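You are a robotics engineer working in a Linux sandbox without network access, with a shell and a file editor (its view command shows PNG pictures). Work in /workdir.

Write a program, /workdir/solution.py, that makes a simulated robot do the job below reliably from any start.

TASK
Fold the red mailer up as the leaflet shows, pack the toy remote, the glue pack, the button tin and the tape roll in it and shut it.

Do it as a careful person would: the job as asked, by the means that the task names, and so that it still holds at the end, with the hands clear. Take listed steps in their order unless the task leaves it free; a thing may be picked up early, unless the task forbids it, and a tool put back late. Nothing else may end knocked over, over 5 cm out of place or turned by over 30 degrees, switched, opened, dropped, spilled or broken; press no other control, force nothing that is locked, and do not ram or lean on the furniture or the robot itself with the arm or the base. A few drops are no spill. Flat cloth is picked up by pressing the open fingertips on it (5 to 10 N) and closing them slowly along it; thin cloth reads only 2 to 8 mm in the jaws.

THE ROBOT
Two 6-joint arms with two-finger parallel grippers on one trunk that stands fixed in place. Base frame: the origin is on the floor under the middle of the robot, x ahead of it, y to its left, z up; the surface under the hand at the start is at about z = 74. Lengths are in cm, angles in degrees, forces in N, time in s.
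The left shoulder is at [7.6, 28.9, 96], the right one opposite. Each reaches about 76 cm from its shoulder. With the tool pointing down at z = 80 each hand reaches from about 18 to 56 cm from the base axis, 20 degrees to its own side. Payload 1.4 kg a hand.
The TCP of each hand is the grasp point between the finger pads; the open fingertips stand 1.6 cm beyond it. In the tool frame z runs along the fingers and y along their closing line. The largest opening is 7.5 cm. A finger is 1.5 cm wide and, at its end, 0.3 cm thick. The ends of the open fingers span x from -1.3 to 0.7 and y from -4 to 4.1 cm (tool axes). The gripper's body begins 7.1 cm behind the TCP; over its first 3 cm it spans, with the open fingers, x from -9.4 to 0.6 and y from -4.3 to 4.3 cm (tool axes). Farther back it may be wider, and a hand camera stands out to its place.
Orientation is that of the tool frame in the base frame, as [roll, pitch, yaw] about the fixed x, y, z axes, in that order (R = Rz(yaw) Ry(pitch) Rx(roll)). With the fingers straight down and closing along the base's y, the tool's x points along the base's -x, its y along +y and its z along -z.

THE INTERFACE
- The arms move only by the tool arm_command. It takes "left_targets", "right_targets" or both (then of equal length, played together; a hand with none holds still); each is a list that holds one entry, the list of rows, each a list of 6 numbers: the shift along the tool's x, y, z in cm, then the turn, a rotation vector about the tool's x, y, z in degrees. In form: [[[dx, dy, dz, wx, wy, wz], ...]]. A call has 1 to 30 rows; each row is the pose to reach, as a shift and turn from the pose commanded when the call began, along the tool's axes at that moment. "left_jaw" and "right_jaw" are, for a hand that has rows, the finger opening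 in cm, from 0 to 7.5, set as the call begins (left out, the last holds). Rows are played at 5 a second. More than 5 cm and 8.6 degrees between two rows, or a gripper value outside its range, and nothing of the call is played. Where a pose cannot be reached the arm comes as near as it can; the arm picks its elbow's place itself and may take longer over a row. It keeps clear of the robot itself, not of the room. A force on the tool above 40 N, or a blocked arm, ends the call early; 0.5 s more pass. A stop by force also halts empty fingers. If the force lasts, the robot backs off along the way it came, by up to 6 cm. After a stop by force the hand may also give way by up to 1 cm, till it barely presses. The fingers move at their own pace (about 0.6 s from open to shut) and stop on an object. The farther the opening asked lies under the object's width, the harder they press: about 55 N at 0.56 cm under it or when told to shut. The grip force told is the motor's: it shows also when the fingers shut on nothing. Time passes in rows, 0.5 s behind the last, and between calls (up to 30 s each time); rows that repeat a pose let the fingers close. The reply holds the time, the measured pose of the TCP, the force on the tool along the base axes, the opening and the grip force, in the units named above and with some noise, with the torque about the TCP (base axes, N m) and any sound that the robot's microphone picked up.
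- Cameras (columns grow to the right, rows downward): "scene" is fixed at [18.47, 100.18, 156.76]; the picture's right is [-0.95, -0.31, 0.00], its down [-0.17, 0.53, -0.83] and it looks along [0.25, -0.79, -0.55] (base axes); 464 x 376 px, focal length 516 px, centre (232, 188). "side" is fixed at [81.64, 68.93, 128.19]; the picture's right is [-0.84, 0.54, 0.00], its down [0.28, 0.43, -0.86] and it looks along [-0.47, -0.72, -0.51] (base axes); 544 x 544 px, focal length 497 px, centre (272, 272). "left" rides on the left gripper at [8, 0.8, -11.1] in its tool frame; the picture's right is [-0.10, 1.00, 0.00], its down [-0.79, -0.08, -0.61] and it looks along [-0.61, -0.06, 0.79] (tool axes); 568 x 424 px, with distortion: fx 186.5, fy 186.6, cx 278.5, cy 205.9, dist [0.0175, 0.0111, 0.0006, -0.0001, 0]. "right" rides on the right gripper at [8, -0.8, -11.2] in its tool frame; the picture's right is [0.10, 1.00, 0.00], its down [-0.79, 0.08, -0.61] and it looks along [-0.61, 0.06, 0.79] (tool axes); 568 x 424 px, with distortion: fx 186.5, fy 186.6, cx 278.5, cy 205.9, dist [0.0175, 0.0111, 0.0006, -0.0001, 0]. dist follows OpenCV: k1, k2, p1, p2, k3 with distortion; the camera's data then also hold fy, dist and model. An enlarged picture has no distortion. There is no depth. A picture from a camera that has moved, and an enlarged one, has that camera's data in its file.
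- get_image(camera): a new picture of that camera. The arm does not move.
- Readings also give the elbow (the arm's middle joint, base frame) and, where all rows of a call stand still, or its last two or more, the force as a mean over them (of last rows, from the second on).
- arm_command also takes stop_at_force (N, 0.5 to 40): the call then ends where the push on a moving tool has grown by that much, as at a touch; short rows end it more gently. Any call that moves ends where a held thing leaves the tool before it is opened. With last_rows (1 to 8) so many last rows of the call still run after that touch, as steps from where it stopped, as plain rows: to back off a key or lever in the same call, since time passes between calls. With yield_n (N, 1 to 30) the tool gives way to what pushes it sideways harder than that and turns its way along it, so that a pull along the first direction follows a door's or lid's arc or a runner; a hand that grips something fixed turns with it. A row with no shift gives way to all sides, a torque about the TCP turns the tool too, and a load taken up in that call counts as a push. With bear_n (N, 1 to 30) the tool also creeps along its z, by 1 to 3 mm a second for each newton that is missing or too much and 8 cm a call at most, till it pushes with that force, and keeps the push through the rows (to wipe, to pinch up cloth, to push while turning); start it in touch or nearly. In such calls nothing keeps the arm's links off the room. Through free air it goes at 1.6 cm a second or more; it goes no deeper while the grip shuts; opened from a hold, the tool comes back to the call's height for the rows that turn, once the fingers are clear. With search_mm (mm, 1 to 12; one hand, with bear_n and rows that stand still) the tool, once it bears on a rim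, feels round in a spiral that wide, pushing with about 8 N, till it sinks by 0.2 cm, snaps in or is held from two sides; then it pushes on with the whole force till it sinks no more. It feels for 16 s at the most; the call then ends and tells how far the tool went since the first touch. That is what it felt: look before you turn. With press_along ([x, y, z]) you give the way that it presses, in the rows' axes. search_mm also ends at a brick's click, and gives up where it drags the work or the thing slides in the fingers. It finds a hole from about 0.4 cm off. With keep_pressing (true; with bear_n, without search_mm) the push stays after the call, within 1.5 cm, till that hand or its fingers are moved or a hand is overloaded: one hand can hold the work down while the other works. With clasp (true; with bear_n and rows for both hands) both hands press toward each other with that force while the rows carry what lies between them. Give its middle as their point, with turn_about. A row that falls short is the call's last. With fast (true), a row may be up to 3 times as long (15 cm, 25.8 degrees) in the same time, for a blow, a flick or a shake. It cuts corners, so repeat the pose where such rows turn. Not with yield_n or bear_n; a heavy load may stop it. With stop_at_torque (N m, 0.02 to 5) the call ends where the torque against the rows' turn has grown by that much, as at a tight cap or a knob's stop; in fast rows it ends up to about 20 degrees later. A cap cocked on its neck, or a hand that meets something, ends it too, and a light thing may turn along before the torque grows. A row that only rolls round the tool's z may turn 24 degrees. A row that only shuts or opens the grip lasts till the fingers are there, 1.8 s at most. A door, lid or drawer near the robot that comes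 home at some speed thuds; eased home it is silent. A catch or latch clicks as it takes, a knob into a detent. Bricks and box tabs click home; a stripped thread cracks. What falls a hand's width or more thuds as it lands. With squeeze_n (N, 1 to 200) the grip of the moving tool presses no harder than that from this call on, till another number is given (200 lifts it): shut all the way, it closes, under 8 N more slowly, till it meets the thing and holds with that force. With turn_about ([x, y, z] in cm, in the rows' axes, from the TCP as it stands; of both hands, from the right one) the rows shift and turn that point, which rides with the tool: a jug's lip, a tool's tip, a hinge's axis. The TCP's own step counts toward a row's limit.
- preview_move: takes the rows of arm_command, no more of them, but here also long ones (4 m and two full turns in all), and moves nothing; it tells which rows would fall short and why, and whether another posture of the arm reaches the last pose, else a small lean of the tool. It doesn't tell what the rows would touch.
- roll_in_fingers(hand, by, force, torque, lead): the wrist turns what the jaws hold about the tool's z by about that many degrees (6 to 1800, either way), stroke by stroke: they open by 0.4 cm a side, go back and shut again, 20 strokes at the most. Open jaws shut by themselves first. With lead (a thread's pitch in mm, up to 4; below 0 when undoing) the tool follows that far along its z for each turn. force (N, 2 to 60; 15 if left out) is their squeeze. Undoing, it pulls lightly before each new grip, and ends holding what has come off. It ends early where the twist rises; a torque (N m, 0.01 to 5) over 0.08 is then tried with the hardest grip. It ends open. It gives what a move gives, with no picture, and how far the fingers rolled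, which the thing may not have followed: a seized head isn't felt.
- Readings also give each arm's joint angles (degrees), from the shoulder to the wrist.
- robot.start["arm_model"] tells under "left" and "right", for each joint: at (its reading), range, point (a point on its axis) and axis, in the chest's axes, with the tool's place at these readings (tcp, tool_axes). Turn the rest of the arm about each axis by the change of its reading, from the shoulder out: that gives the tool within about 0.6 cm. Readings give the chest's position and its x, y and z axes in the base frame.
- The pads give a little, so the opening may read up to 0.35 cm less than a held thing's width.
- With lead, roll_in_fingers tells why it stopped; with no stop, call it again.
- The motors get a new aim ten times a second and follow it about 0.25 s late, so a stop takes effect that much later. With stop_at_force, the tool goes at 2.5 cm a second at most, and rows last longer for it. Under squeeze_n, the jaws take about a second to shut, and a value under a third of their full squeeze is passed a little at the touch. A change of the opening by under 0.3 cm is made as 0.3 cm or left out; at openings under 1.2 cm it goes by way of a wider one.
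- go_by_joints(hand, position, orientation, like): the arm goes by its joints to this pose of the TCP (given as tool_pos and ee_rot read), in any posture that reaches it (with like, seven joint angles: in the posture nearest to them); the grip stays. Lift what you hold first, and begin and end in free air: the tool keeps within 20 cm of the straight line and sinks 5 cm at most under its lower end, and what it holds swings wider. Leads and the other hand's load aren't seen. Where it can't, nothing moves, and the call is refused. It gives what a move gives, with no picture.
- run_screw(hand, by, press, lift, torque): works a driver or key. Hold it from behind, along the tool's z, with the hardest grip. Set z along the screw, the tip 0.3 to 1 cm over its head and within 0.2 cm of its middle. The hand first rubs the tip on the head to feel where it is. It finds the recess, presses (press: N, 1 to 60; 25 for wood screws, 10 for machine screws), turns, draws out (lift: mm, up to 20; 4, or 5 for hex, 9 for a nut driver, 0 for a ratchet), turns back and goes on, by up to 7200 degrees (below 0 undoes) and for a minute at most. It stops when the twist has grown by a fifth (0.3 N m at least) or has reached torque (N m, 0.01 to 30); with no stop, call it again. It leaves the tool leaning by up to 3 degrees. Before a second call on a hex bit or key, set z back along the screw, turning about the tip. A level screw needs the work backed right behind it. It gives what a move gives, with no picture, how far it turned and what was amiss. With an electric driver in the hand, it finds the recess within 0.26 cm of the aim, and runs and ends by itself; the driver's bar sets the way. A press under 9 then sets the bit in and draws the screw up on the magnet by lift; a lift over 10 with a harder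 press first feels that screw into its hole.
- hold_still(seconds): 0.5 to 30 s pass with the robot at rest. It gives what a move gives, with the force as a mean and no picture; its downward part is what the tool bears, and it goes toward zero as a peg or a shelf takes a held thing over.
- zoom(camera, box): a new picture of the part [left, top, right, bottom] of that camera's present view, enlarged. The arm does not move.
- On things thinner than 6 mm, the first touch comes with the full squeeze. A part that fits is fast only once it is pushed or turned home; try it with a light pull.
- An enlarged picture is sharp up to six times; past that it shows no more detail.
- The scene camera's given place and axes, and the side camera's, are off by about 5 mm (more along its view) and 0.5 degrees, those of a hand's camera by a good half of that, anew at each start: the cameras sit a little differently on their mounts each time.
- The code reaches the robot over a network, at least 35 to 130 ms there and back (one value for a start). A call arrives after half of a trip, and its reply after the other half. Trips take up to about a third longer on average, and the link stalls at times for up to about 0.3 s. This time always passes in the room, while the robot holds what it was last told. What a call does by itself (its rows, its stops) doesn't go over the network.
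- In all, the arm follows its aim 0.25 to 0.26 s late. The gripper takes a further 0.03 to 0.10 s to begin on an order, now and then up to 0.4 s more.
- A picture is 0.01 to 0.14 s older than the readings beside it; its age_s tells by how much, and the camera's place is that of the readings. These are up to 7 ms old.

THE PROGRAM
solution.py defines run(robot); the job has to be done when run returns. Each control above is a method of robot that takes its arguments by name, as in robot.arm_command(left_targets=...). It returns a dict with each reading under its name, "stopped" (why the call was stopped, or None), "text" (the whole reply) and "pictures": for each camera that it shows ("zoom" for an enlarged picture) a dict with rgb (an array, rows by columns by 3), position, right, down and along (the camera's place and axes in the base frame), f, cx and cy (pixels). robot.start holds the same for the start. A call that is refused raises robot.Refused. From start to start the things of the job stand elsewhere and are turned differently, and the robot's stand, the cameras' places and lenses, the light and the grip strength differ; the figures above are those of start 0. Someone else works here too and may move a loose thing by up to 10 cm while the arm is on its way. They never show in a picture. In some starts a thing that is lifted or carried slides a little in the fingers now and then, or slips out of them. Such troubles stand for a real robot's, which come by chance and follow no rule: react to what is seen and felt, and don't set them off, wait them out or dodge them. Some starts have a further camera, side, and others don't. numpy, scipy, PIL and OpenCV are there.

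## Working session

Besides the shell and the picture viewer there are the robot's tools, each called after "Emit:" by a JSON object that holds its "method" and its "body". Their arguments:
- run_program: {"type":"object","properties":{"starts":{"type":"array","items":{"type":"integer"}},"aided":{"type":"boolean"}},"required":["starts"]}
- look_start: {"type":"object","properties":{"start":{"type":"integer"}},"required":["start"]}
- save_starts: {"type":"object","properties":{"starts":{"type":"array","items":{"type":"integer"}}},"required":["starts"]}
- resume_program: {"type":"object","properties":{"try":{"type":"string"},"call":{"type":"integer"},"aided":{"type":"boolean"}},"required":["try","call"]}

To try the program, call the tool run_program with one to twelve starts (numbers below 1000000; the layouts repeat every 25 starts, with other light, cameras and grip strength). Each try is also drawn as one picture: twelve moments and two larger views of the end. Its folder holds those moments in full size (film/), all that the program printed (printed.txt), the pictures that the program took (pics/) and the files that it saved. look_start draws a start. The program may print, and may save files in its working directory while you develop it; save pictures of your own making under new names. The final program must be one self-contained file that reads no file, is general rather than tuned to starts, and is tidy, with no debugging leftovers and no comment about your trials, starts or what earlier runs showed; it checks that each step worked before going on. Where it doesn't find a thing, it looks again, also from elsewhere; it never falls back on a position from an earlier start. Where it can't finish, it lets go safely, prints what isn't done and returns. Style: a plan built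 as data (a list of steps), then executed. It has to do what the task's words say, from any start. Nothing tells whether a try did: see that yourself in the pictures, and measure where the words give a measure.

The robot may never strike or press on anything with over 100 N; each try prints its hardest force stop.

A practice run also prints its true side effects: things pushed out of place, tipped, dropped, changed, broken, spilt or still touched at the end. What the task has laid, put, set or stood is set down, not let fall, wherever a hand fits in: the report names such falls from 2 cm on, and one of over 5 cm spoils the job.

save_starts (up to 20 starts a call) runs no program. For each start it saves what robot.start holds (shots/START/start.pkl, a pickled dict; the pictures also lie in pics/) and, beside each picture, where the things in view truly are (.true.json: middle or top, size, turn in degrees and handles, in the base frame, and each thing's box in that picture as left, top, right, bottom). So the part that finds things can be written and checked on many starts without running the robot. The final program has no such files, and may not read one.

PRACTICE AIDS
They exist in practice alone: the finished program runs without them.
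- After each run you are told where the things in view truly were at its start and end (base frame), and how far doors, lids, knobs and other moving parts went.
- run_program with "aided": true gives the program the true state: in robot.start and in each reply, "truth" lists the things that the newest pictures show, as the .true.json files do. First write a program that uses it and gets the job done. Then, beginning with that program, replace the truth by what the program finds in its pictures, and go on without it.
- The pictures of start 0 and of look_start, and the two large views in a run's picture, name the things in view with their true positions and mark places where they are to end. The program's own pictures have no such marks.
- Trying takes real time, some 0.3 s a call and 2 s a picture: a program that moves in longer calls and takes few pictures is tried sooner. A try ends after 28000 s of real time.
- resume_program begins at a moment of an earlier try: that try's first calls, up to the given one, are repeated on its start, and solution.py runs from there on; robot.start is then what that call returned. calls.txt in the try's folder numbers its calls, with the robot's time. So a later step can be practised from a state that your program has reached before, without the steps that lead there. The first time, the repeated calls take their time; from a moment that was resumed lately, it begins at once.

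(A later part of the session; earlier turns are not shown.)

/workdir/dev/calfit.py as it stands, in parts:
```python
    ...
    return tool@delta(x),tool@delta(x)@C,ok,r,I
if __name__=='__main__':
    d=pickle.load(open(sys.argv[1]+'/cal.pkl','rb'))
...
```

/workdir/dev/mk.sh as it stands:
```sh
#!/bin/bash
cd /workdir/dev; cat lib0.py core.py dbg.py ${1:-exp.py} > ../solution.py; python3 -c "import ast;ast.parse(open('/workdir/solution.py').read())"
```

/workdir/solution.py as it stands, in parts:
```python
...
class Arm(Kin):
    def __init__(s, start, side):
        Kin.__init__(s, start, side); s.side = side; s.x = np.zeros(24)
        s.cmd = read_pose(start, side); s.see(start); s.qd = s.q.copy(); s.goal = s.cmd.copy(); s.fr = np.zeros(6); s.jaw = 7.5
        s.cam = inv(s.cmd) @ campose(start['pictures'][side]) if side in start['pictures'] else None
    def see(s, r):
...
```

View /tmp/a.png

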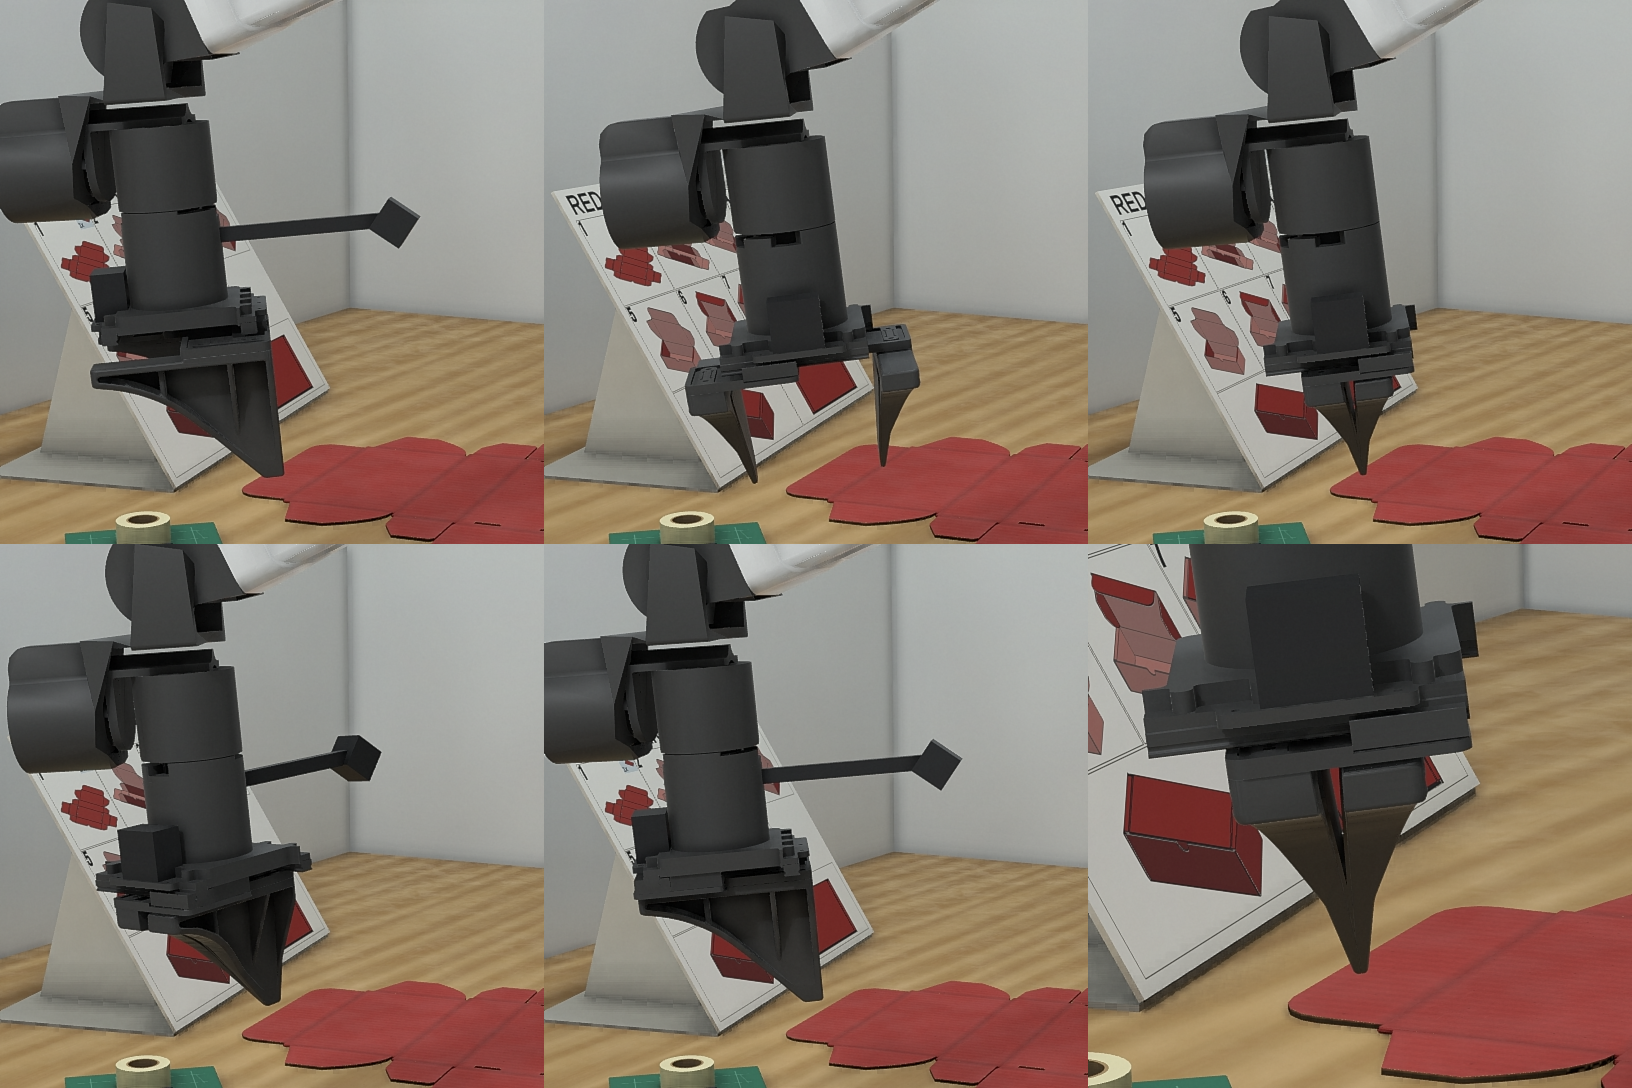

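```bash
mkdir -p /workdir/src /workdir/dev/old; cd /workdir; mv dev/{e1,e2,kp,exp,core,dbg}.py dev/mk.sh dev/dry.py dev/old/
cat > src/a_geo.py <<'E'
import cmath
import math

import cv2
import numpy as np
from scipy.optimize import least_squares
from scipy.spatial.transform import Rotation

TABLE = 74.0
SIDES = ('left', 'right')
X, Y, Z = np.eye(3)


# ---------------------------------------------------------------- geometry

def unit(v):
    v = np.asarray(v, float)
    return v / math.sqrt(v @ v)


def sin(degrees):
    return math.sin(math.radians(degrees))


def cos(degrees):
    return math.cos(math.radians(degrees))


def wrap(degrees, period=360):
    return (degrees + period / 2) % period - period / 2


def rot(axis, degrees):
    return cv2.Rodrigues(unit(axis) * math.radians(degrees))[0]


def rotvec(R):
    return np.degrees(Rotation.from_matrix(R).as_rotvec())


def pose(p, R=None):
    T = np.eye(4)
    T[:3, 3] = p
    if R is not None:
        T[:3, :3] = R
    return T


def about(point, axis, degrees):
    """The turn about a line."""
    R = rot(axis, degrees)
    return pose(point - R @ point, R)


def nudge(x):
    """The pose of a shift and a rotation vector in degrees."""
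    return pose(x[:3], cv2.Rodrigues(np.radians(np.asarray(x[3:6], float)))[0])


def inv(T):
    return pose(-T[:3, :3].T @ T[:3, 3], T[:3, :3].T)


def at(T, p):
    return np.asarray(p, float) @ T[:3, :3].T + T[:3, 3]


def aim(z, x):
    """The orientation with this z axis and its x axis nearest to x."""
    z = unit(z)
    x = unit(np.asarray(x, float) - z * np.dot(z, x))
    return np.column_stack([x, np.cross(z, x), z])


def blend(A, B, s):
    turn = np.radians(rotvec(A[:3, :3].T @ B[:3, :3]))
    return pose(A[:3, 3] + s * (B[:3, 3] - A[:3, 3]), A[:3, :3] @ cv2.Rodrigues(s * turn)[0])


def gap(A, B):
    """Distance and angle between two poses."""
    cosine = (np.trace(A[:3, :3].T @ B[:3, :3]) - 1) / 2
    return np.linalg.norm(A[:3, 3] - B[:3, 3]), math.degrees(math.acos(min(1, max(-1, cosine))))


def squared(columns):
    """The rotation matrix nearest to three rounded axes."""
    u, _, v = np.linalg.svd(np.column_stack(columns))
    return u @ v


def on_table(x, y, yaw):
    return pose([x, y, TABLE], rot(Z, yaw))


def heading(T):
    return math.degrees(math.atan2(T[1, 0], T[0, 0]))


E
cat > src/b_box.py <<'E'
# ---------------------------------------------------------------- the mailer
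# Mailer frame: the origin lies under the middle of the floor, x points to the right side wall, y to the lid.

CARD = 0.3
# name: (parent, a point of the crease, the crease's axis, outline of the right half or of the right-hand flap)
MIDDLE_PANELS = {
    'floor': (None, None, None, [(10.8, -5.4), (10.8, 5.4)]),
    'front': ('floor', (0, -5.4), -X, [(0, -10.1), (0.55, -10.25), (0.92, -10.6), (1.06, -11.15), (10.5, -11.15), (10.5, -5.4)]),
    'back': ('floor', (0, 5.4), X, [(10.5, 5.4), (10.5, 11.2)]),
    'lid': ('back', (0, 11.2), X, [(9.68, 11.2), (9.68, 21.67)]),
    'tuck': ('lid', (0, 21.67), X, [(9.2, 21.67), (9.2, 24.7), (8.95, 25.7), (8.2, 26.48), (7.2, 26.75)]),
}
FLAPS = {
    'front ear': ('front', (10.5, 0), -Y, [(10.5, -5.55), (10.5, -11), (12.9, -10.8), (15.35, -9.4), (15.35, -5.95), (15.05, -5.55)]),
    'back ear': ('back', (10.5, 0), -Y, [(10.5, 11), (10.5, 5.55), (15.05, 5.55), (15.35, 5.95), (15.35, 9.4), (12.9, 10.8)]),
    'outer': ('floor', (10.8, 0), -Y, [(10.8, 5.5), (10.8, -5.5), (16.63, -5.5), (16.63, 5.5)]),
    'top': ('outer', (16.63, 0), -Y, [(16.63, 5.13), (16.63, -5.13), (17.3, -5.1), (17.3, 5.1)]),
    'inner': ('top', (17.3, 0), -Y, [(17.3, 5.1), (17.3, -5.1), (22.7, -4.8), (22.7, 4.8)]),
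    'wing': ('lid', (9.65, 0), -Y, [(9.68, 20.85), (9.68, 11.35), (10.6, 11.5), (11.6, 12.1), (12.6, 13.05), (13.6, 14.35),
                                   (14.5, 15.8), (14.5, 19.2)]),
}


def build_panels():
    """All panels as name: (parent, crease point, crease axis, anticlockwise outline), parents first."""
    panels = {}
    for name, (parent, point, axis, half) in MIDDLE_PANELS.items():
        outline = half + [(-u, v) for u, v in half[::-1] if u]
        panels[name] = (parent, point and np.array([*point, CARD / 2]), axis, np.array(outline, float))
    for side, s in (('left', -1), ('right', 1)):
        for name, (parent, point, axis, outline) in FLAPS.items():
            parent = parent if parent in MIDDLE_PANELS else f'{side} {parent}'
            panels[f'{side} {name}'] = (parent, np.array([s * point[0], 0, CARD / 2]), s * axis, np.array(outline)[::s] * (s, 1))
    return panels


PANELS = build_panels()


def panel_poses(place, angles):
    """For each panel the pose that carries it from the flat blank to where it is folded to."""
    poses = {}
    for name, (parent, point, axis, _) in PANELS.items():
        angle = angles.get(name, 0)
        poses[name] = place if parent is None else poses[parent] @ about(point, axis, angle) if angle else poses[parent]
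    return poses


E
cat > src/c_arm.py <<'E'
# ---------------------------------------------------------------- the arms

JOINTS = [0, 1, 3, 4, 5, 6]
PLAY = np.array([0.35, 1.25, 0.8, 0.55, 0.7, 0.7])            # degrees that friction holds a joint back by
GIVE = np.degrees(1 / np.array([80, 80, 80, 10, 10, 10.]))     # degrees a joint gives for each N m
TIP = np.array([0, 0, 1.6])                                   # between the fingertips, tool frame


def read_pose(reply, side):
    return pose(reply[side + '_tool_pos'], Rotation.from_euler('xyz', reply[side + '_ee_rot'], degrees=True).as_matrix())


class Linkage:
    """Forward and inverse kinematics of one arm, from the model that the robot gives."""

    def __init__(self, start, side):
        model, chest = start['arm_model'][side], np.array(start['chest position'])
        self.q0 = np.array(model['at'])[JOINTS]
        self.range = np.array(model['range'])[JOINTS]
        self.point = np.array(model['point'])[JOINTS] + chest
        self.axis = np.array([unit(model['axis'][i]) for i in JOINTS])
        self.tool = pose(np.array(model['tcp']) + chest, squared(model['tool_axes']))
        wrist = self.point[5] + self.axis[5] * (self.axis[5] @ (self.point[4] - self.point[5]))
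        self.wrist = at(inv(self.tool), wrist)
        self.roll = self.tool[:3, :3].T @ self.axis[5]
        self.normal = self.axis[1] * np.sign(self.axis[1] @ np.cross(Z, self.point[1] - self.point[0]))
        out = np.cross(self.normal, Z)
        self.azimuth = math.atan2(out[1], out[0])
        plane = [complex((p - self.point[0]) @ out, p[2]) for p in (*self.point[1:4], wrist)]
        self.shoulder, self.links = plane[0], np.diff(plane)
        self.hand = cmath.phase(complex(self.axis[5] @ out, self.axis[5][2]))
        self.swing = math.acos(self.axis[5] @ self.normal)
        self.signs = np.sign([self.axis[0][2], *(self.axis[1:4] @ self.normal), -np.cross(self.axis[4], self.axis[5]) @ self.normal])

    def forward(self, q):
        """The tool's pose, and a point and the direction of each joint's axis."""
        R, shift, points, axes = np.eye(3), np.zeros(3), [], []
        for axis, point, angle in zip(self.axis, self.point, np.radians(q - self.q0)):
            points.append(R @ point + shift)
            axes.append(R @ axis)
            R = R @ cv2.Rodrigues(axis * angle)[0]
            shift = points[-1] - R @ point
        return pose(shift, R) @ self.tool, np.array(points), np.array(axes)

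    def inverse(self, T):
        """Joint angles for a pose, and the margin (degrees) to the nearest limit, below zero if out of reach."""
        wrist, roll = at(T, self.wrist) - self.point[0] * (1, 1, 0), T[:3, :3] @ self.roll
        azimuth = math.atan2(wrist[1], wrist[0])
        c, s = math.cos(azimuth), math.sin(azimuth)
        pitch = self.hand - cmath.phase(complex(roll[0] * c + roll[1] * s, roll[2]))
        upper, fore, last = self.links
        span = complex(wrist[0] * c + wrist[1] * s, wrist[2]) - last * cmath.exp(-1j * pitch) - self.shoulder
        cosine = (abs(span) ** 2 - abs(upper) ** 2 - abs(fore) ** 2) / (2 * abs(upper) * abs(fore))
        elbow = cmath.phase(fore / upper) + math.acos(min(0.985, max(-1, cosine)))
        lift = cmath.phase((upper + fore * cmath.exp(-1j * elbow)) / span)
        swing = math.acos(min(1, max(-1, roll[1] * c - roll[0] * s))) - self.swing
        turns = np.array([azimuth - self.azimuth, lift, elbow, pitch - lift - elbow, swing])
        R = cv2.Rodrigues(Z * turns[0])[0] @ cv2.Rodrigues(self.normal * pitch)[0]
        R = R @ cv2.Rodrigues(self.axis[4] * self.signs[4] * swing)[0]
        rest = R.T @ T[:3, :3] @ self.tool[:3, :3].T
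        spin = math.atan2(np.array([rest[2, 1] - rest[1, 2], rest[0, 2] - rest[2, 0], rest[1, 0] - rest[0, 1]]) @ self.axis[5],
                          np.trace(rest) - 1)
        q = wrap(self.q0 + np.degrees(np.append(turns * self.signs, spin)))
        return q, min(np.min(q - self.range[:, 0]), np.min(self.range[:, 1] - q), 100 * (0.985 - cosine))


def joint_torques(points, axes, where, force):
    """Torque (N m) on each joint from a force at a place."""
    arm = where - points
    return (axes[:, 0] * (arm[:, 1] * force[2] - arm[:, 2] * force[1]) + axes[:, 1] * (arm[:, 2] * force[0] - arm[:, 0] * force[2])
            + axes[:, 2] * (arm[:, 0] * force[1] - arm[:, 1] * force[0])) / 100


def weight_torques(T, points, axes):
    """Torque on each joint from the arm's own weight."""
    masses = (((points[1] + points[2]) / 2, 1.2, 1), ((points[2] + points[3]) / 2, 0.9, 2), (points[4], 0.8, 3),
              (at(T, [-4.4, 0, -9]), 0.7, 5))
    return sum(joint_torques(points, axes, centre, -9.8 * mass * Z) * (np.arange(6) <= last) for centre, mass, last in masses)


class Arm(Linkage):
    """One arm: its readings, what it was last told, and how its true pose departs from the readings."""

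    def __init__(self, start, side):
        super().__init__(start, side)
        self.side, self.sign = side, 1 if side == 'right' else -1
        self.errors = np.zeros(24)                            # joint offsets, joint flex, camera mount, arm mount
        self.read_in(start)
        self.told, self.goal, self.planned = self.read.copy(), self.read.copy(), self.q.copy()
        self.heading, self.push, self.jaw = np.zeros(6), np.zeros(3), self.width

    def read_in(self, reply):
        self.q = np.array(reply[self.side + '_joint angles'])[JOINTS]
        self.read = read_pose(reply, self.side)
        self.force, self.moment = np.array(reply[self.side + '_force']), np.array(reply[self.side + '_moment'])
        self.width = reply[self.side + '_gripper_width']

    def true_pose(self, q, errors, load=0):
        """Where the tool is at these joint readings, under a load given as joint torques."""
        bent = q + errors[:6] + errors[6:12] * (weight_torques(*self.forward(q)) + load)
        middle = pose([42, 0, TABLE])
        return middle @ nudge(errors[18:]) @ inv(middle) @ self.forward(bent)[0]

    def load(self):
        T, points, axes = self.forward(self.q)
        return joint_torques(points, axes, T[:3, 3], self.force) + axes @ self.moment

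    def now(self):
        return self.true_pose(self.q, self.errors, self.load()) @ inv(self.forward(self.q)[0]) @ self.read

    def solve(self, goal, push=np.zeros(3)):
        """Joint readings at which the tool is truly at goal while it pushes, the torques of that push, and the margin."""
        q, margin = self.inverse(goal)
        for _ in range(2):
            T, points, axes = self.forward(q)
            torques = joint_torques(points, axes, at(T, TIP), push)
            q, margin = self.inverse(T @ inv(self.true_pose(q, self.errors, -torques)) @ goal)
        return q, torques, margin


class Rig:
    """Moves the arms to true poses, making up for friction, sag and the give of the joints."""

    def __init__(self, robot):
        self.robot = robot
        self.arms = {side: Arm(robot.start, side) for side in SIDES}

    def call(self, name, **arguments):
        reply = getattr(self.robot, name)(**arguments)
        if 'left_tool_pos' in reply:
            for arm in self.arms.values():
                arm.read_in(reply)
        return reply

    def wait(self, seconds):
        self.call('hold_still', seconds=seconds)

    def move(self, paths, jaws=None, step=3.0, turn=7.0, hold=1, **options):
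        """Plays paths {side: [pose or (pose, push)]} together; tells whether all rows were played."""
        legs = {}
        for side, path in paths.items():
            arm, path = self.arms[side], path if isinstance(path, list) else [path]
            legs[side] = [(arm.goal, arm.push)] + [p if isinstance(p, tuple) else (p, np.zeros(3)) for p in path]
        count = max(map(len, legs.values()))
        legs = {side: path + path[-1:] * (count - len(path)) for side, path in legs.items()}
        rows = {side: [] for side in paths}
        for i in range(count - 1):
            sizes = [(*gap(path[i][0], path[i + 1][0]), np.linalg.norm(path[i][1] - path[i + 1][1])) for path in legs.values()]
            parts = max(1, math.ceil((np.array(sizes) / (step, turn, 5)).max() - 1e-6))
            for side, path in legs.items():
                (A, a), (B, b) = path[i:i + 2]
                rows[side] += [self.row(self.arms[side], blend(A, B, s), a + s * (b - a)) for s in np.arange(1, parts + 1) / parts]
        for side, width in (jaws or {}).items():
            self.arms[side].jaw = options[side + '_jaw'] = float(width)
        return self.play({side: poses + poses[-1:] * hold for side, poses in rows.items()}, options)

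    def row(self, arm, goal, push):
        """The pose to tell the arm so that it comes to goal and pushes there."""
        q, torques, arm.margin = arm.solve(goal, push)
        arm.heading = np.clip(arm.heading + (q - arm.planned) / 0.15, -1, 1)
        arm.goal, arm.push, arm.planned = goal, push, q
        aimed = q + GIVE * torques + PLAY * arm.heading
        return arm.forward(np.clip(aimed, arm.range[:, 0] + 2.5, arm.range[:, 1] - 2.5))[0]

    def play(self, poses, options):
        rows = {side: [self.arms[side].told] for side in poses}
        for targets in zip(*poses.values()):
            sizes = [gap(done[-1], target) for done, target in zip(rows.values(), targets)]
            parts = max(1, math.ceil((np.array(sizes) / (4.8, 8.4)).max()))
            for done, target in zip(rows.values(), targets):
                done += [blend(done[-1], target, s) for s in np.arange(1, parts + 1) / parts]
        for first in range(1, len(next(iter(rows.values()))), 30):
            arguments = dict(options)
            for side, path in rows.items():
                arm = self.arms[side]
                shifts = [inv(arm.told) @ T for T in path[first:first + 30]]
                arguments[side + '_targets'] = [[[*D[:3, 3].tolist(), *rotvec(D[:3, :3]).tolist()] for D in shifts]]
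                arm.told = path[first:first + 30][-1]
            reply = self.call('arm_command', **arguments)
            short = any('out of reach' in key for key in reply)
            if reply['stopped'] or short:
                for side in rows:
                    arm = self.arms[side]
                    arm.told, arm.goal, arm.planned, arm.push = arm.read.copy(), arm.now(), arm.q.copy(), np.zeros(3)
                return False
        return True


E
cat > dev/base.py <<'E'
import sys, pickle, json, glob, os
for _f in sorted(glob.glob('/workdir/src/[a-x]_*.py')): exec(compile(open(_f).read(), _f, 'exec'))
np.set_printoptions(precision=2, suppress=True, linewidth=200)
def shot(n):
    s = pickle.load(open(f'/workdir/shots/{n}/start.pkl', 'rb')); th = {}
    for f in glob.glob(f'/workdir/shots/{n}/pics/*.true.json'):
        for t in json.load(open(f))['things']: th[t['name']] = t
    s['truth'] = list(th.values()); return s
E
cd dev; cat > /tmp/t.py <<'E'
exec(open('/workdir/dev/base.py').read())
import time
for n in (0,9,3):
  for side in SIDES:
    K=Linkage(shot(n),side); e=[]
    t=time.time()
    for i in range(300):
        q=np.random.uniform([-60,0,30,-80,20,-110],[80,80,150,80,160,110]); T=K.forward(q)[0]
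        if (at(T,K.wrist)-K.point[0])@(K.forward(q)[1][1]-K.point[0]*(1,1,0)) <0: pass
        q2,m=K.inverse(T); e.append(gap(K.forward(q2)[0],T))
    print(n,side,K.signs,np.percentile(e,[50,90],axis=0).ravel(),K.links,(time.time()-t)/300)
E
python3 /tmp/t.py
```

```text
0 left [-1.  1.  1.  1.  1.] [0. 0. 0. 0.] [ 9.88+24.48j 25.2  -1.14j  0.04 -7.4j ] 0.0002658971150716146
0 right [1. 1. 1. 1. 1.] [0.01 0.   0.01 0.  ] [ 7.11+25.43j 25.13 -2.21j  0.   -7.4j ] 0.00025889237721761065
9 left [-1.  1.  1.  1.  1.] [0. 0. 0. 0.] [ 3.13+26.21j 25.22 +0.49j -0.02 -7.4j ] 0.00025875171025594075
9 right [1. 1. 1. 1. 1.] [0.   0.   0.01 0.  ] [ 8.38+25.03j 25.15 -1.88j  0.01 -7.4j ] 0.0002604413032531738
3 left [-1.  1.  1.  1.  1.] [0. 0. 0. 0.] [ 2.37+26.29j 25.14 +2.15j  0.02 -7.39j] 0.00026645739873250323
3 right [1. 1. 1. 1. 1.] [0.01 0.   0.01 0.  ] [ 6.96+25.47j 25.02 +3.13j -0.02 -7.4j ] 0.0002613679567972819
```

```bash
cd /workdir; cat > dev/model.py <<'E'
# dev only: clearance model and viewer
from scipy.spatial import cKDTree
from PIL import Image
def _box(x0,x1,y0,y1,z0,z1,s=0.8):
    g=[np.linspace(a,b,max(2,int(abs(b-a)/s)+1)) for a,b in ((x0,x1),(y0,y1),(z0,z1))]
    P=np.stack(np.meshgrid(*g,indexing='ij'),-1); m=np.ones(P.shape[:3],bool); m[1:-1,1:-1,1:-1]=False; return P[m]
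def _cyl(a,b,r,s=1.2):
    a,b=np.array(a,float),np.array(b,float); d=unit(b-a); e=unit(np.cross(d,[.3,.5,.81])); f=np.cross(d,e)
    t=np.linspace(0,1,max(2,int(np.linalg.norm(b-a)/s)+1)); an=np.linspace(0,2*np.pi,max(6,int(6.28*r/s)),endpoint=False)
    ring=np.outer(np.cos(an),e)+np.outer(np.sin(an),f)
    return np.vstack([(a+np.outer(t,b-a))[:,None]+r*ring[None]][0].reshape(-1,3).tolist()+[*(a+r*.5*ring),*(b+r*.5*ring),a,b])
_F=[]
for t in np.arange(0,7.31,0.3):
    xl=np.interp(t,[0,0.4,3.7,5.2,6.1,7.3],[-0.7,-1.1,-4.0,-6.2,-9.3,-9.3]); xr=np.interp(t,[0,7.3],[0.6,1.0]); th=np.interp(t,[0,2,3,5,6,7.3],[0.27,0.55,0.8,1.6,2.2,2.3])
    for x in np.linspace(xl,xr,max(3,int((xr-xl)/0.4)+1)): _F+=[(x,0,1.6-t),(x,th,1.6-t)]
_F=np.array(_F); _B=_box(-9.2,0.8,-4.4,4.4,-5.8,-8.2); _W=np.vstack([_cyl((-4.4,0,-8),(-4.4,0,-19.7),2.9),_box(-9.3,-7,-1.4,1.4,-8,-10.8)])
_C=np.vstack([_box(7.3,10,-1.9,1.9,-10.6,-13.4),_cyl((-1.5,0,-12.8),(7.5,0,-12),0.5)])
def parts(K,T,jaw):
    q,m=K.inverse(T); F,p,a=K.forward(q); W=at(F,K.wrist); o=a[4]*np.sign(a[4]@(W-p[4]))
    return {'f+':at(F,_F+[0,jaw/2,0]),'f-':at(F,_F*[1,-1,1]-[0,jaw/2,0]),'body':at(F,_B),'wrist':at(F,_W),'cam':at(F,_C),
      'motor':_cyl(W+3*o,W+8.8*o,3.0),'j4':_cyl(p[3]-3.5*a[3],p[3]+3.5*a[3],3.2),'fore':_cyl(p[3],p[2]+unit(np.cross(p[3]-p[2],a[2]))*5,2.6,2),'upper':_cyl(p[1],p[2],3.5,3)},q,m
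def panel_dist(P,poses):
    out={}
    for n,T in poses.items():
        q=at(inv(T),P); o=PANELS[n][3]; lo,hi=o.min(0),o.max(0)
        near=(np.abs(q[:,2]-.15)<3)&(q[:,0]>lo[0]-3)&(q[:,0]<hi[0]+3)&(q[:,1]>lo[1]-3)&(q[:,1]<hi[1]+3)
        if not near.any(): continue
        q=q[near]; h=cv2.convexHull(o.astype(np.float32))[:,0].astype(float); e=np.roll(h,-1,0)-h; nn=np.stack([e[:,1],-e[:,0]],1)/np.linalg.norm(e,axis=1)[:,None]
        d=np.maximum(0,((q[:,None,:2]-h[None])*nn[None]).sum(-1).max(1)); out[n]=float(np.hypot(d,np.maximum(0,np.abs(q[:,2]-.15)-.15)).min())
    return out
def clear(KS,hands,M,ang,lim=1.0):
    S={k:parts(KS[k],*v) for k,v in hands.items()}; poses=panel_poses(M,ang); msg=[]
    for k,(pp,q,m) in S.items():
        if m<4: msg.append('%s LIMIT %.0f %s'%(k[0],m,q.round(0)))
        for n,P in pp.items():
            if n in('upper',): continue
            if n[0]!='f' or n=='fore':
                if P[:,2].min()<TABLE+1.2: msg.append('%s.%s/table %.1f'%(k[0],n,P[:,2].min()-TABLE))
            for pn,d in panel_dist(P,poses).items():
                if d<lim: msg.append('%s.%s/%s %.1f'%(k[0],n,pn.replace('right ','R').replace('left ','L'),d))
    if len(S)==2:
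        best=min((cKDTree(P).query(Q)[0].min(),a,b) for a,P in S['left'][0].items() for b,Q in S['right'][0].items())
        if best[0]<5: msg.append('ARMS %.1f %s-%s'%best)
    return msg,S
def draw(S,M,ang,view,size=330,scale=6.,mid=(0,0,9)):
    az,el=view; d=M[:3,:3]@np.array([sin(az)*cos(el),-cos(az)*cos(el),sin(el)]); r=M[:3,:3]@np.array([cos(az),sin(az),0]); u=np.cross(d,r); c=at(M,mid)
    px=lambda P: (np.stack([(P-c)@r,-(P-c)@u],1)*scale+size/2).astype(np.int32)
    im=np.full((size,size,3),255,np.uint8); items=[]
    for n,T in panel_poses(M,ang).items():
        P=at(T,np.c_[PANELS[n][3],np.full(len(PANELS[n][3]),.15)]); items.append(((P.mean(0)-c)@d-(30 if n=='floor' and el>5 else 0),px(P),(230,90,90)))
    for k,(pp,q,m) in S.items():
        for n,P in pp.items(): items.append(((P.mean(0)-c)@d,cv2.convexHull(px(P))[:,0],(90,170,90) if k=='left' else (90,120,220)))
    for _,P,col in sorted(items,key=lambda t:t[0]):
        o=im.copy(); cv2.fillPoly(o,[P],col); im=cv2.addWeighted(o,.55,im,.45,0); cv2.polylines(im,[P],True,(0,0,0),1,cv2.LINE_AA)
    return im
def sheet(cases,KS,M,views=((0,0),(90,0),(0,89)),out='/tmp/a.png',cols=2,**kw):
    ims=[]
    for name,hands,ang in cases:
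        msg,S=clear(KS,hands,M,ang); print(name,'|',' ; '.join(msg),'|',*[s[1].round(0) for s in S.values()])
        im=np.hstack([draw(S,M,ang,v,**kw) for v in views]); cv2.putText(im,name,(4,14),0,.5,(0,0,0),1); ims.append(im)
    while len(ims)%cols: ims.append(ims[0]*0)
    Image.fromarray(np.vstack([np.hstack(ims[i:i+cols]) for i in range(0,len(ims),cols)])).save(out)
E
cat > dev/dbg.py <<'E'
import pickle, os
from PIL import Image
np.set_printoptions(precision=2, suppress=True, linewidth=200)
def campose(c): return pose(c['position'], squared([c['right'], c['down'], c['along']]))
def proj(c, T, P):
    q = at(inv(T), P); return np.stack([c['cx'] + c['f'] * q[..., 0] / q[..., 2], c['cy'] + c['f'] * q[..., 1] / q[..., 2]], -1)
TNAME = {'front wall': 'front', 'back wall': 'back', 'lid': 'lid', 'tuck flap': 'tuck'}
for _s in SIDES:
    for _a, _b in (('front ear', 'front ear'), ('back ear', 'back ear'), ('outer wall', 'outer'), ('wall top', 'top'), ('inner wall', 'inner'), ('lid wing', 'wing')): TNAME[_s + ' ' + _a] = _s + ' ' + _b
SHORT = lambda n: ''.join(w[0] for w in n.split()).upper() if ' ' in n else n
class Dev(Rig):
    def __init__(s, robot, start=None):
        s.robot = robot; st = start or robot.start
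        s.arms = {side: Arm(st, side) for side in SIDES}; s.calls = 0; s.log = []; s.ang = {}; s.states = {}
        s.fixed = {k: {a: b for a, b in c.items() if a != 'rgb'} for k, c in st['pictures'].items() if k in ('scene', 'side')}
    def call(s, name, **kw):
        r = Rig.call(s, name, **kw); s.calls += 1
        if 'left_tool_pos' in r:
            for line in r['text'].split('\n'):
                key = line.split(':')[0]
                if not (key.startswith(('left_', 'right_', 'chest')) or key == 't' or 'joints allow' in key or not key): print('  !! call', s.calls, line[:170])
            s.log.append({k: dict(told=a.told.copy(), q=a.q, F=a.force, m=a.moment, head=a.heading.copy()) for k, a in s.arms.items()})
        return r
    def row(s, arm, goal, push):
        T = Rig.row(s, arm, goal, push)
        if arm.margin < 0: print('  IK', arm.side, 'margin %.0f' % arm.margin, arm.planned.round(0))
        return T
    def go(s, left=None, right=None, left_jaw=None, right_jaw=None, **kw):
        return s.move({k: v for k, v in (('left', left), ('right', right)) if v is not None}, {k: v for k, v in (('left', left_jaw), ('right', right_jaw)) if v is not None}, **kw)
    def snap(s, name, p=(0, 0, 4), size=50, cam='side', M=None):
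        p = at(s.M, p); c = s.fixed[cam]; T = campose(c); u, v = proj(c, T, p); h = size * c['f'] / at(inv(T), p)[2] / 2
        W, H = 2 * c['cx'], 2 * c['cy']
        r = s.call('zoom', camera=cam, box=[int(max(0, u - h)), int(max(0, v - h * H / W)), int(min(W, u + h)), int(min(H, v + h * H / W))])
        Image.fromarray(r['pictures']['zoom']['rgb']).save('s%03d_%s.png' % (s.calls, name)); s.tell(r, name); return r
    def tell(s, r, name=''):
        t = r.get('truth') or []; m = [x for x in t if x['name'] == 'red mailer']; s.things = {x['name']: x for x in t}
        seen = {TNAME[x['name'][11:]]: x['now'] for x in t if 'now' in x}; s.ang.update(seen)
        if m: s.seenM = on_table(*m[0]['centre'][:2], m[0]['yaw'])
        print('  [%d %s]' % (s.calls, name), ' '.join('%s=%.0f' % (SHORT(k), seen[k]) for k in PANELS if abs(seen.get(k, 0)) >= 0.5), *[(*x['centre'], x['yaw'], x['tilt']) for x in m])
    def sync(s): s.M = s.seenM
    def where(s, *sides, tip=TIP):
        for k in sides:
            a = s.arms[k]; M = s.M
            print('   %s tip' % k[0], at(inv(M) @ a.now(), tip), 'goal', at(inv(M) @ a.goal, tip), 'F', M[:3, :3].T @ a.force, 'w', a.width, 'q', a.q.round(0))
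    def T(s, p, z, x, tip=TIP, push=None):
        R = aim(z, x); T = s.M @ pose(np.array(p, float) - R @ np.array(tip), R)
        return T if push is None else (T, s.M[:3, :3] @ np.array(push, float))
    def mark(s, name):
        s.wait(0.5); robot = s.robot; s.robot = None; pickle.dump(s.__dict__, open('state_%s.pkl' % name, 'wb')); s.robot = robot; print('== mark', name, 'call', s.calls)
def begin(robot):
    G = Dev(robot); G.tell(robot.start); G.sync()
    for k, a in G.arms.items():
        a.errors = pickle.load(open('/workdir/runs/006_start9/x_%s.pkl' % k, 'rb')); a.goal = a.now()
    return G
def resume(robot, path):
    G = Dev.__new__(Dev); G.__dict__.update(pickle.load(open(path, 'rb'))); G.robot = robot; return G
E
cat > dev/mk.sh <<'E'
#!/bin/bash
cd /workdir; cat src/[a-x]_*.py dev/dbg.py dev/${1:-exp.py} > solution.py; python3 -c "import ast;ast.parse(open('/workdir/solution.py').read())"
E
sed -i 's/pickle.dump(s.__dict__, open(.state_%s.pkl. % name, .wb.))/pickle.dump({**s.__dict__, "arms": {k: a.__dict__ for k, a in s.arms.items()}}, open("state_%s.pkl" % name, "wb"))/' dev/dbg.py
python3 - <<'E'
p='/workdir/dev/dbg.py'; s=open(p).read()
s=s.replace("G.robot = robot; return G","G.robot = robot\n    for k, d in list(G.arms.items()): G.arms[k] = Arm.__new__(Arm); G.arms[k].__dict__.update(d)\n    return G")
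open(p,'w').write(s)
E
cat > dev/dry.py <<'E'
exec(open('/workdir/dev/base.py').read()); exec(open('/workdir/dev/model.py').read())
class Fake:
    class Refused(Exception): pass
    def __init__(s, n):
        s.start = shot(n); s.K = {k: Linkage(s.start, k) for k in SIDES}; s.G = None
        s.T = {k: read_pose(s.start, k) for k in s.K}; s.jaw = {k: 7.5 for k in s.K}; s.t = 0; s.n = 0
    def reply(s):
        r = dict(stopped=None, text='t: 0', t=s.t, pictures={}, truth=[])
        for k in s.K:
            q = s.K[k].inverse(s.T[k])[0]; F = s.K[k].forward(q)[0]; r[k + '_tool_pos'] = F[:3, 3]; r[k + '_ee_rot'] = Rotation.from_matrix(F[:3, :3]).as_euler('xyz', degrees=True)
            r[k + '_joint angles'] = np.insert(q, 2, 0); r[k + '_force'] = [0, 0, 0]; r[k + '_moment'] = [0, 0, 0]; r[k + '_gripper_width'] = s.jaw[k]; r[k + '_finger_force'] = 0
        return r
    def arm_command(s, **kw):
        s.n += 1; T0 = dict(s.T); N = max(len(kw[k + '_targets'][0]) for k in s.K if k + '_targets' in kw); worst = (9,)
        for i in range(N):
            for k in s.K:
                if k + '_targets' in kw: s.T[k] = T0[k] @ nudge(kw[k + '_targets'][0][i]); s.jaw[k] = kw.get(k + '_jaw', s.jaw[k])
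            if i % 3 == 0 or i == N - 1:
                S = {k: parts(s.K[k], s.T[k], s.jaw[k])[0] for k in s.K}; A, B = (np.vstack([P[::3] for P in S[k].values()]) for k in SIDES)
                worst = min(worst, (cKDTree(A).query(B, distance_upper_bound=9)[0].min(), i))
        if worst[0] < 4: print('  ARMS call', s.n, 'gap %.1f row %d' % worst)
        return s.reply()
    def hold_still(s, **kw): s.n += 1; return s.reply()
    def zoom(s, **kw): s.n += 1; return dict(pictures={'zoom': {'rgb': np.zeros((8, 8, 3), np.uint8)}}, truth=[])
    def get_image(s, camera): s.n += 1; return dict(pictures={camera: s.start['pictures'][camera]}, truth=[])
if __name__ == '__main__':
    os.makedirs('/tmp/dry', exist_ok=True); os.chdir('/tmp/dry')
    g = {'DRY': True}; exec(open('/workdir/solution.py').read(), g); F = Fake(int(sys.argv[1]))
    old = g['resume']
    def res(robot, path):
        G = old(robot, path); F.n = G.calls
        for k, a in G.arms.items(): F.T[k] = a.told.copy(); F.jaw[k] = a.jaw
        return G
    g['resume'] = res; g['run'](F)
E
cat > dev/exp.py <<'E'
def run(robot):
    G = begin(robot); T = G.T
    L = lambda z, f=0: T([-7, -8.5, z], [0, 0, -1], [-1, 0, 0], push=[0, 0, -f])
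    G.go(left=L(8), left_jaw=3); G.go(left=[L(1), L(0.3), L(0.3, 22)], step=1); G.where('left')
    jaw = 4; tip = (0.6, -jaw / 2, 1.6)
    def R(u, v, z, p=42, t=15, f=(0, 0, 0)):
        Q = rot(X, p) @ rot(Y, t); return T([u, v, z], Q @ [0, 0, -1], Q @ [0, -1, 0], tip, f)
    def chain(a):
        an = np.radians(np.cumsum([a, 0.63 * a, 0.45 * a, 0.05 * a])); l = np.array([10.8, 5.8, 10.47, 1.4])
        return -5.4 + l @ np.cos(an), 0.15 + l @ np.sin(an), np.degrees(an[-1])
    C = lambda a, u=9.2, f=6: R(u, *chain(a)[:2], 42 + 0.35 * chain(a)[2], f=(-f, 0, 0))
    see = lambda n: G.snap(n, (0, 8, 8), size=60)
    G.go(right=[R(11, 23, 9), R(10.5, 23, 1.5)], right_jaw=jaw)
    G.go(right=[R(10.5, 23, 0), R(10.5, 23, 0, f=(0, 0, -2))], step=0.5); G.where('right', tip=tip)
    G.go(right=[R(9.2, 23, 0, f=(0, 0, -2)), R(9.2, 23, 0, f=(-3, 0, -2)), R(9.2, 23, 0, f=(-6, 0, -2))], step=0.5); G.where('right', tip=tip); see('push')
    for aa in ((0, 1, 2, 4), (7, 10, 15), (20, 25), (30, 35), (40,)):
        G.go(right=[C(a) for a in aa], step=1); G.where('right', tip=tip); see('a%d' % aa[-1])
    G.go(right=[C(a) for a in (35, 30, 25, 20)], step=1.5)
    G.go(right=[C(20, f=0), C(20, 19, 0)], step=1.5); see('free')
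    G.go(left=[L(0.3), L(1)], step=1); G.go(left=T([-7, -11, 10], [0, 0, -1], [-1, 0, 0]), step=1); see('let'); G.mark('a')
E
bash dev/mk.sh; cd dev; python3 dry.py 9 | grep -E "IK|Error|Trace|ARMS|line"
```

```text
  ARMS call 17 gap 3.8 row 0
```

Emit:
{"method": "run_program", "body": {"starts": [9], "aided": true}}

```text
start 9: the program ran to its end; ended at 39 s after 23 calls; force stops 0; side effects: none; picture: runs/017_start9/film.png
truly, at the start (base frame, cm): red mailer middle [42.2, 4.6, 74.1], turned -92.0 degrees; toy remote middle [46.3, 36.3, 75.7], turned -5.0 degrees; red mailer inside top [42.6, 4.6, 74.3], turned -92.0 degrees; glue pack middle [49.2, -38.2, 75.8], turned -130.0 degrees; button tin middle [39.8, -32.4, 75.8], turned -122.0 degrees; tape roll middle [33.4, 37.8, 75.7], turned 83.0 degrees; red mailer right front ear middle [33.6, -8.0, 74.1], turned to -0.0 degrees (shut 90.0, open 0.0); red mailer right wall top middle [41.7, -12.4, 74.1], turned to 0.0 degrees (shut 90.0, open 0.0); red mailer right outer wall middle [41.8, -9.2, 74.1], turned to -0.0 degrees (shut 90.0, open 0.0); red mailer right inner wall middle [41.5, -15.6, 74.1], turned to 0.0 degrees (shut 90.0, open 0.0); red mailer left front ear middle [34.5, 17.7, 74.1], turned to -0.0 degrees (shut 90.0, open 0.0); red mailer front wall middle [34.0, 4.9, 74.1], turned to -0.0 degrees (shut 90.0, open 0.0); red mailer right back ear middle [50.0, -8.6, 74.1], turned to 0.0 degrees (shut 90.0, open 0.0); red mailer left outer wall middle [42.7, 18.3, 74.1], turned to -0.0 degrees (shut 90.0, open 0.0); red mailer left wall top middle [42.8, 21.6, 74.1], turned to 0.0 degrees (shut 90.0, open 0.0); red mailer left inner wall middle [42.9, 24.7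, 74.1], turned to 0.0 degrees (shut 90.0, open 0.0)
truly, at the end (base frame, cm): red mailer middle [42.7, 4.9, 74.2], turned -89.0 degrees; toy remote middle [46.3, 36.3, 75.7], turned -5.0 degrees; red mailer inside top [43.1, 4.9, 74.3], turned -89.0 degrees; glue pack middle [49.2, -38.2, 75.8], turned -130.0 degrees; button tin middle [39.8, -32.4, 75.8], turned -122.0 degrees; tape roll middle [33.4, 37.8, 75.7], turned 83.0 degrees; red mailer left front ear middle [34.4, 17.7, 74.2], turned to 0.0 degrees (shut 90.0, open 0.0); red mailer front wall middle [34.4, 4.8, 74.2], turned to -0.0 degrees (shut 90.0, open 0.0); red mailer right lid wing middle [59.3, -6.7, 74.2], turned to 0.0 degrees (shut 90.0, open 0.0); red mailer left outer wall middle [42.5, 18.7, 74.2], turned to 0.0 degrees (shut 90.0, open 0.0); red mailer right back ear middle [51.0, -7.9, 74.2], turned to 0.0 degrees (shut 90.0, open 0.0); red mailer left wall top middle [42.5, 21.9, 74.2], turned to -0.0 degrees (shut 90.0, open 0.0); red mailer left inner wall middle [42.4, 25.1, 74.2], turned to -0.0 degrees (shut 90.0, open 0.0); leaflet middle [78.6, -4.9, 87.3], turned -102.0 degrees; red mailer right inner wall middle [42.9, -15.3, 74.2], turned to -0.0 degrees (shut 90.0, open 0.0); red mailer right wall top middle [42.9, -12.1, 74.2], turned to -0.0 degrees (shut 90.0, open 0.0)
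truly, parts that move: red mailer right front ear turns from 90 (shut) to 0 (open) degrees: -0 at the start, -0 to -0 on the way, 0 at the end; red mailer right wall top turns from 90 (shut) to 0 (open) degrees: 0 at the start, 0 to 0 on the way, -0 at the end; red mailer right outer wall turns from 90 (shut) to 0 (open) degrees: -0 at the start, -0 to 0.1 on the way, 0.1 at the end; red mailer right inner wall turns from 90 (shut) to 0 (open) degrees: 0 at the start, 0 to 0 on the way, -0 at the end; red mailer left front ear turns from 90 (shut) to 0 (open) degrees: -0 at the start, -0 to -0 on the way, 0 at the end; red mailer front wall turns from 90 (shut) to 0 (open) degrees: -0 at the start, -0 to -0 on the way, -0 at the end; red mailer right back ear turns from 90 (shut) to 0 (open) degrees: 0 at the start, 0 to 0 on the way, 0 at the end; red mailer left outer wall turns from 90 (shut) to 0 (open) degrees: -0 at the start, -0 to -0 on the way, 0 at the end
  [0 ]  (42.2, 4.6, 74.1, -92.0, 0)
   l tip [-8.15 -8.82  0.69] goal [-7.  -8.5  0.3] F [-3.05 -1.61 26.  ] w 2.92 q [ 39.  37. 110.  36.  89. -54.]
   r tip [10.6  22.81  0.09] goal [10.5 23.  -0. ] F [ 0.72 -0.58  5.  ] w 4.0 q [22. 66. 62.  8. 90. 19.]
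   r tip [ 7.81 21.86 -0.29] goal [ 9.2 23.  -0. ] F [ 8.58 -8.01  3.8 ] w 4.03 q [24. 68. 59.  9. 89. 20.]
  [6 push]  (42.6, 4.8, 74.2, -90.0, 0)
   r tip [ 4.35 22.23  4.17] goal [ 9.2  22.88  3.28] F [-4.21  8.86 -1.8 ] w 4.0 q [26. 62. 63.  4. 86. 21.]
  [8 a4]  (42.7, 4.9, 74.2, -89.0, 0)
   r tip [ 4.43 19.6  12.47] goal [ 9.2  20.46 11.51] F [-3.57  7.58 -1.2 ] w 4.0 q [28. 45. 81. -4. 90. 19.]
  [10 a15]  (42.7, 4.9, 74.2, -89.0, 0)
   r tip [ 4.66 15.08 18.72] goal [ 9.2  16.07 17.87] F [-2.49  5.42 -1.1 ] w 4.0 q [ 32.  30.  97. -12.  95.  18.]
  [12 a25]  (42.7, 4.9, 74.2, -89.0, 0)
   r tip [ 5.02  9.24 23.79] goal [ 9.2  10.07 22.56] F [-3.5   5.78  0.7 ] w 4.0 q [ 37.  15. 113. -18. 102.  17.]
  [14 a35]  (42.7, 4.9, 74.2, -89.0, 0)
   r tip [ 5.23  5.76 25.3 ] goal [ 9.2   6.66 24.15] F [-3.09  5.3   0.1 ] w 4.0 q [ 41.   8. 121. -23. 106.  17.]
  [16 a40]  (42.7, 4.9, 74.2, -89.0, 0)
  [19 free]  (42.7, 4.9, 74.2, -89.0, 0)
  [22 let]  (42.7, 4.9, 74.2, -89.0, 0)
== mark a call 23
```

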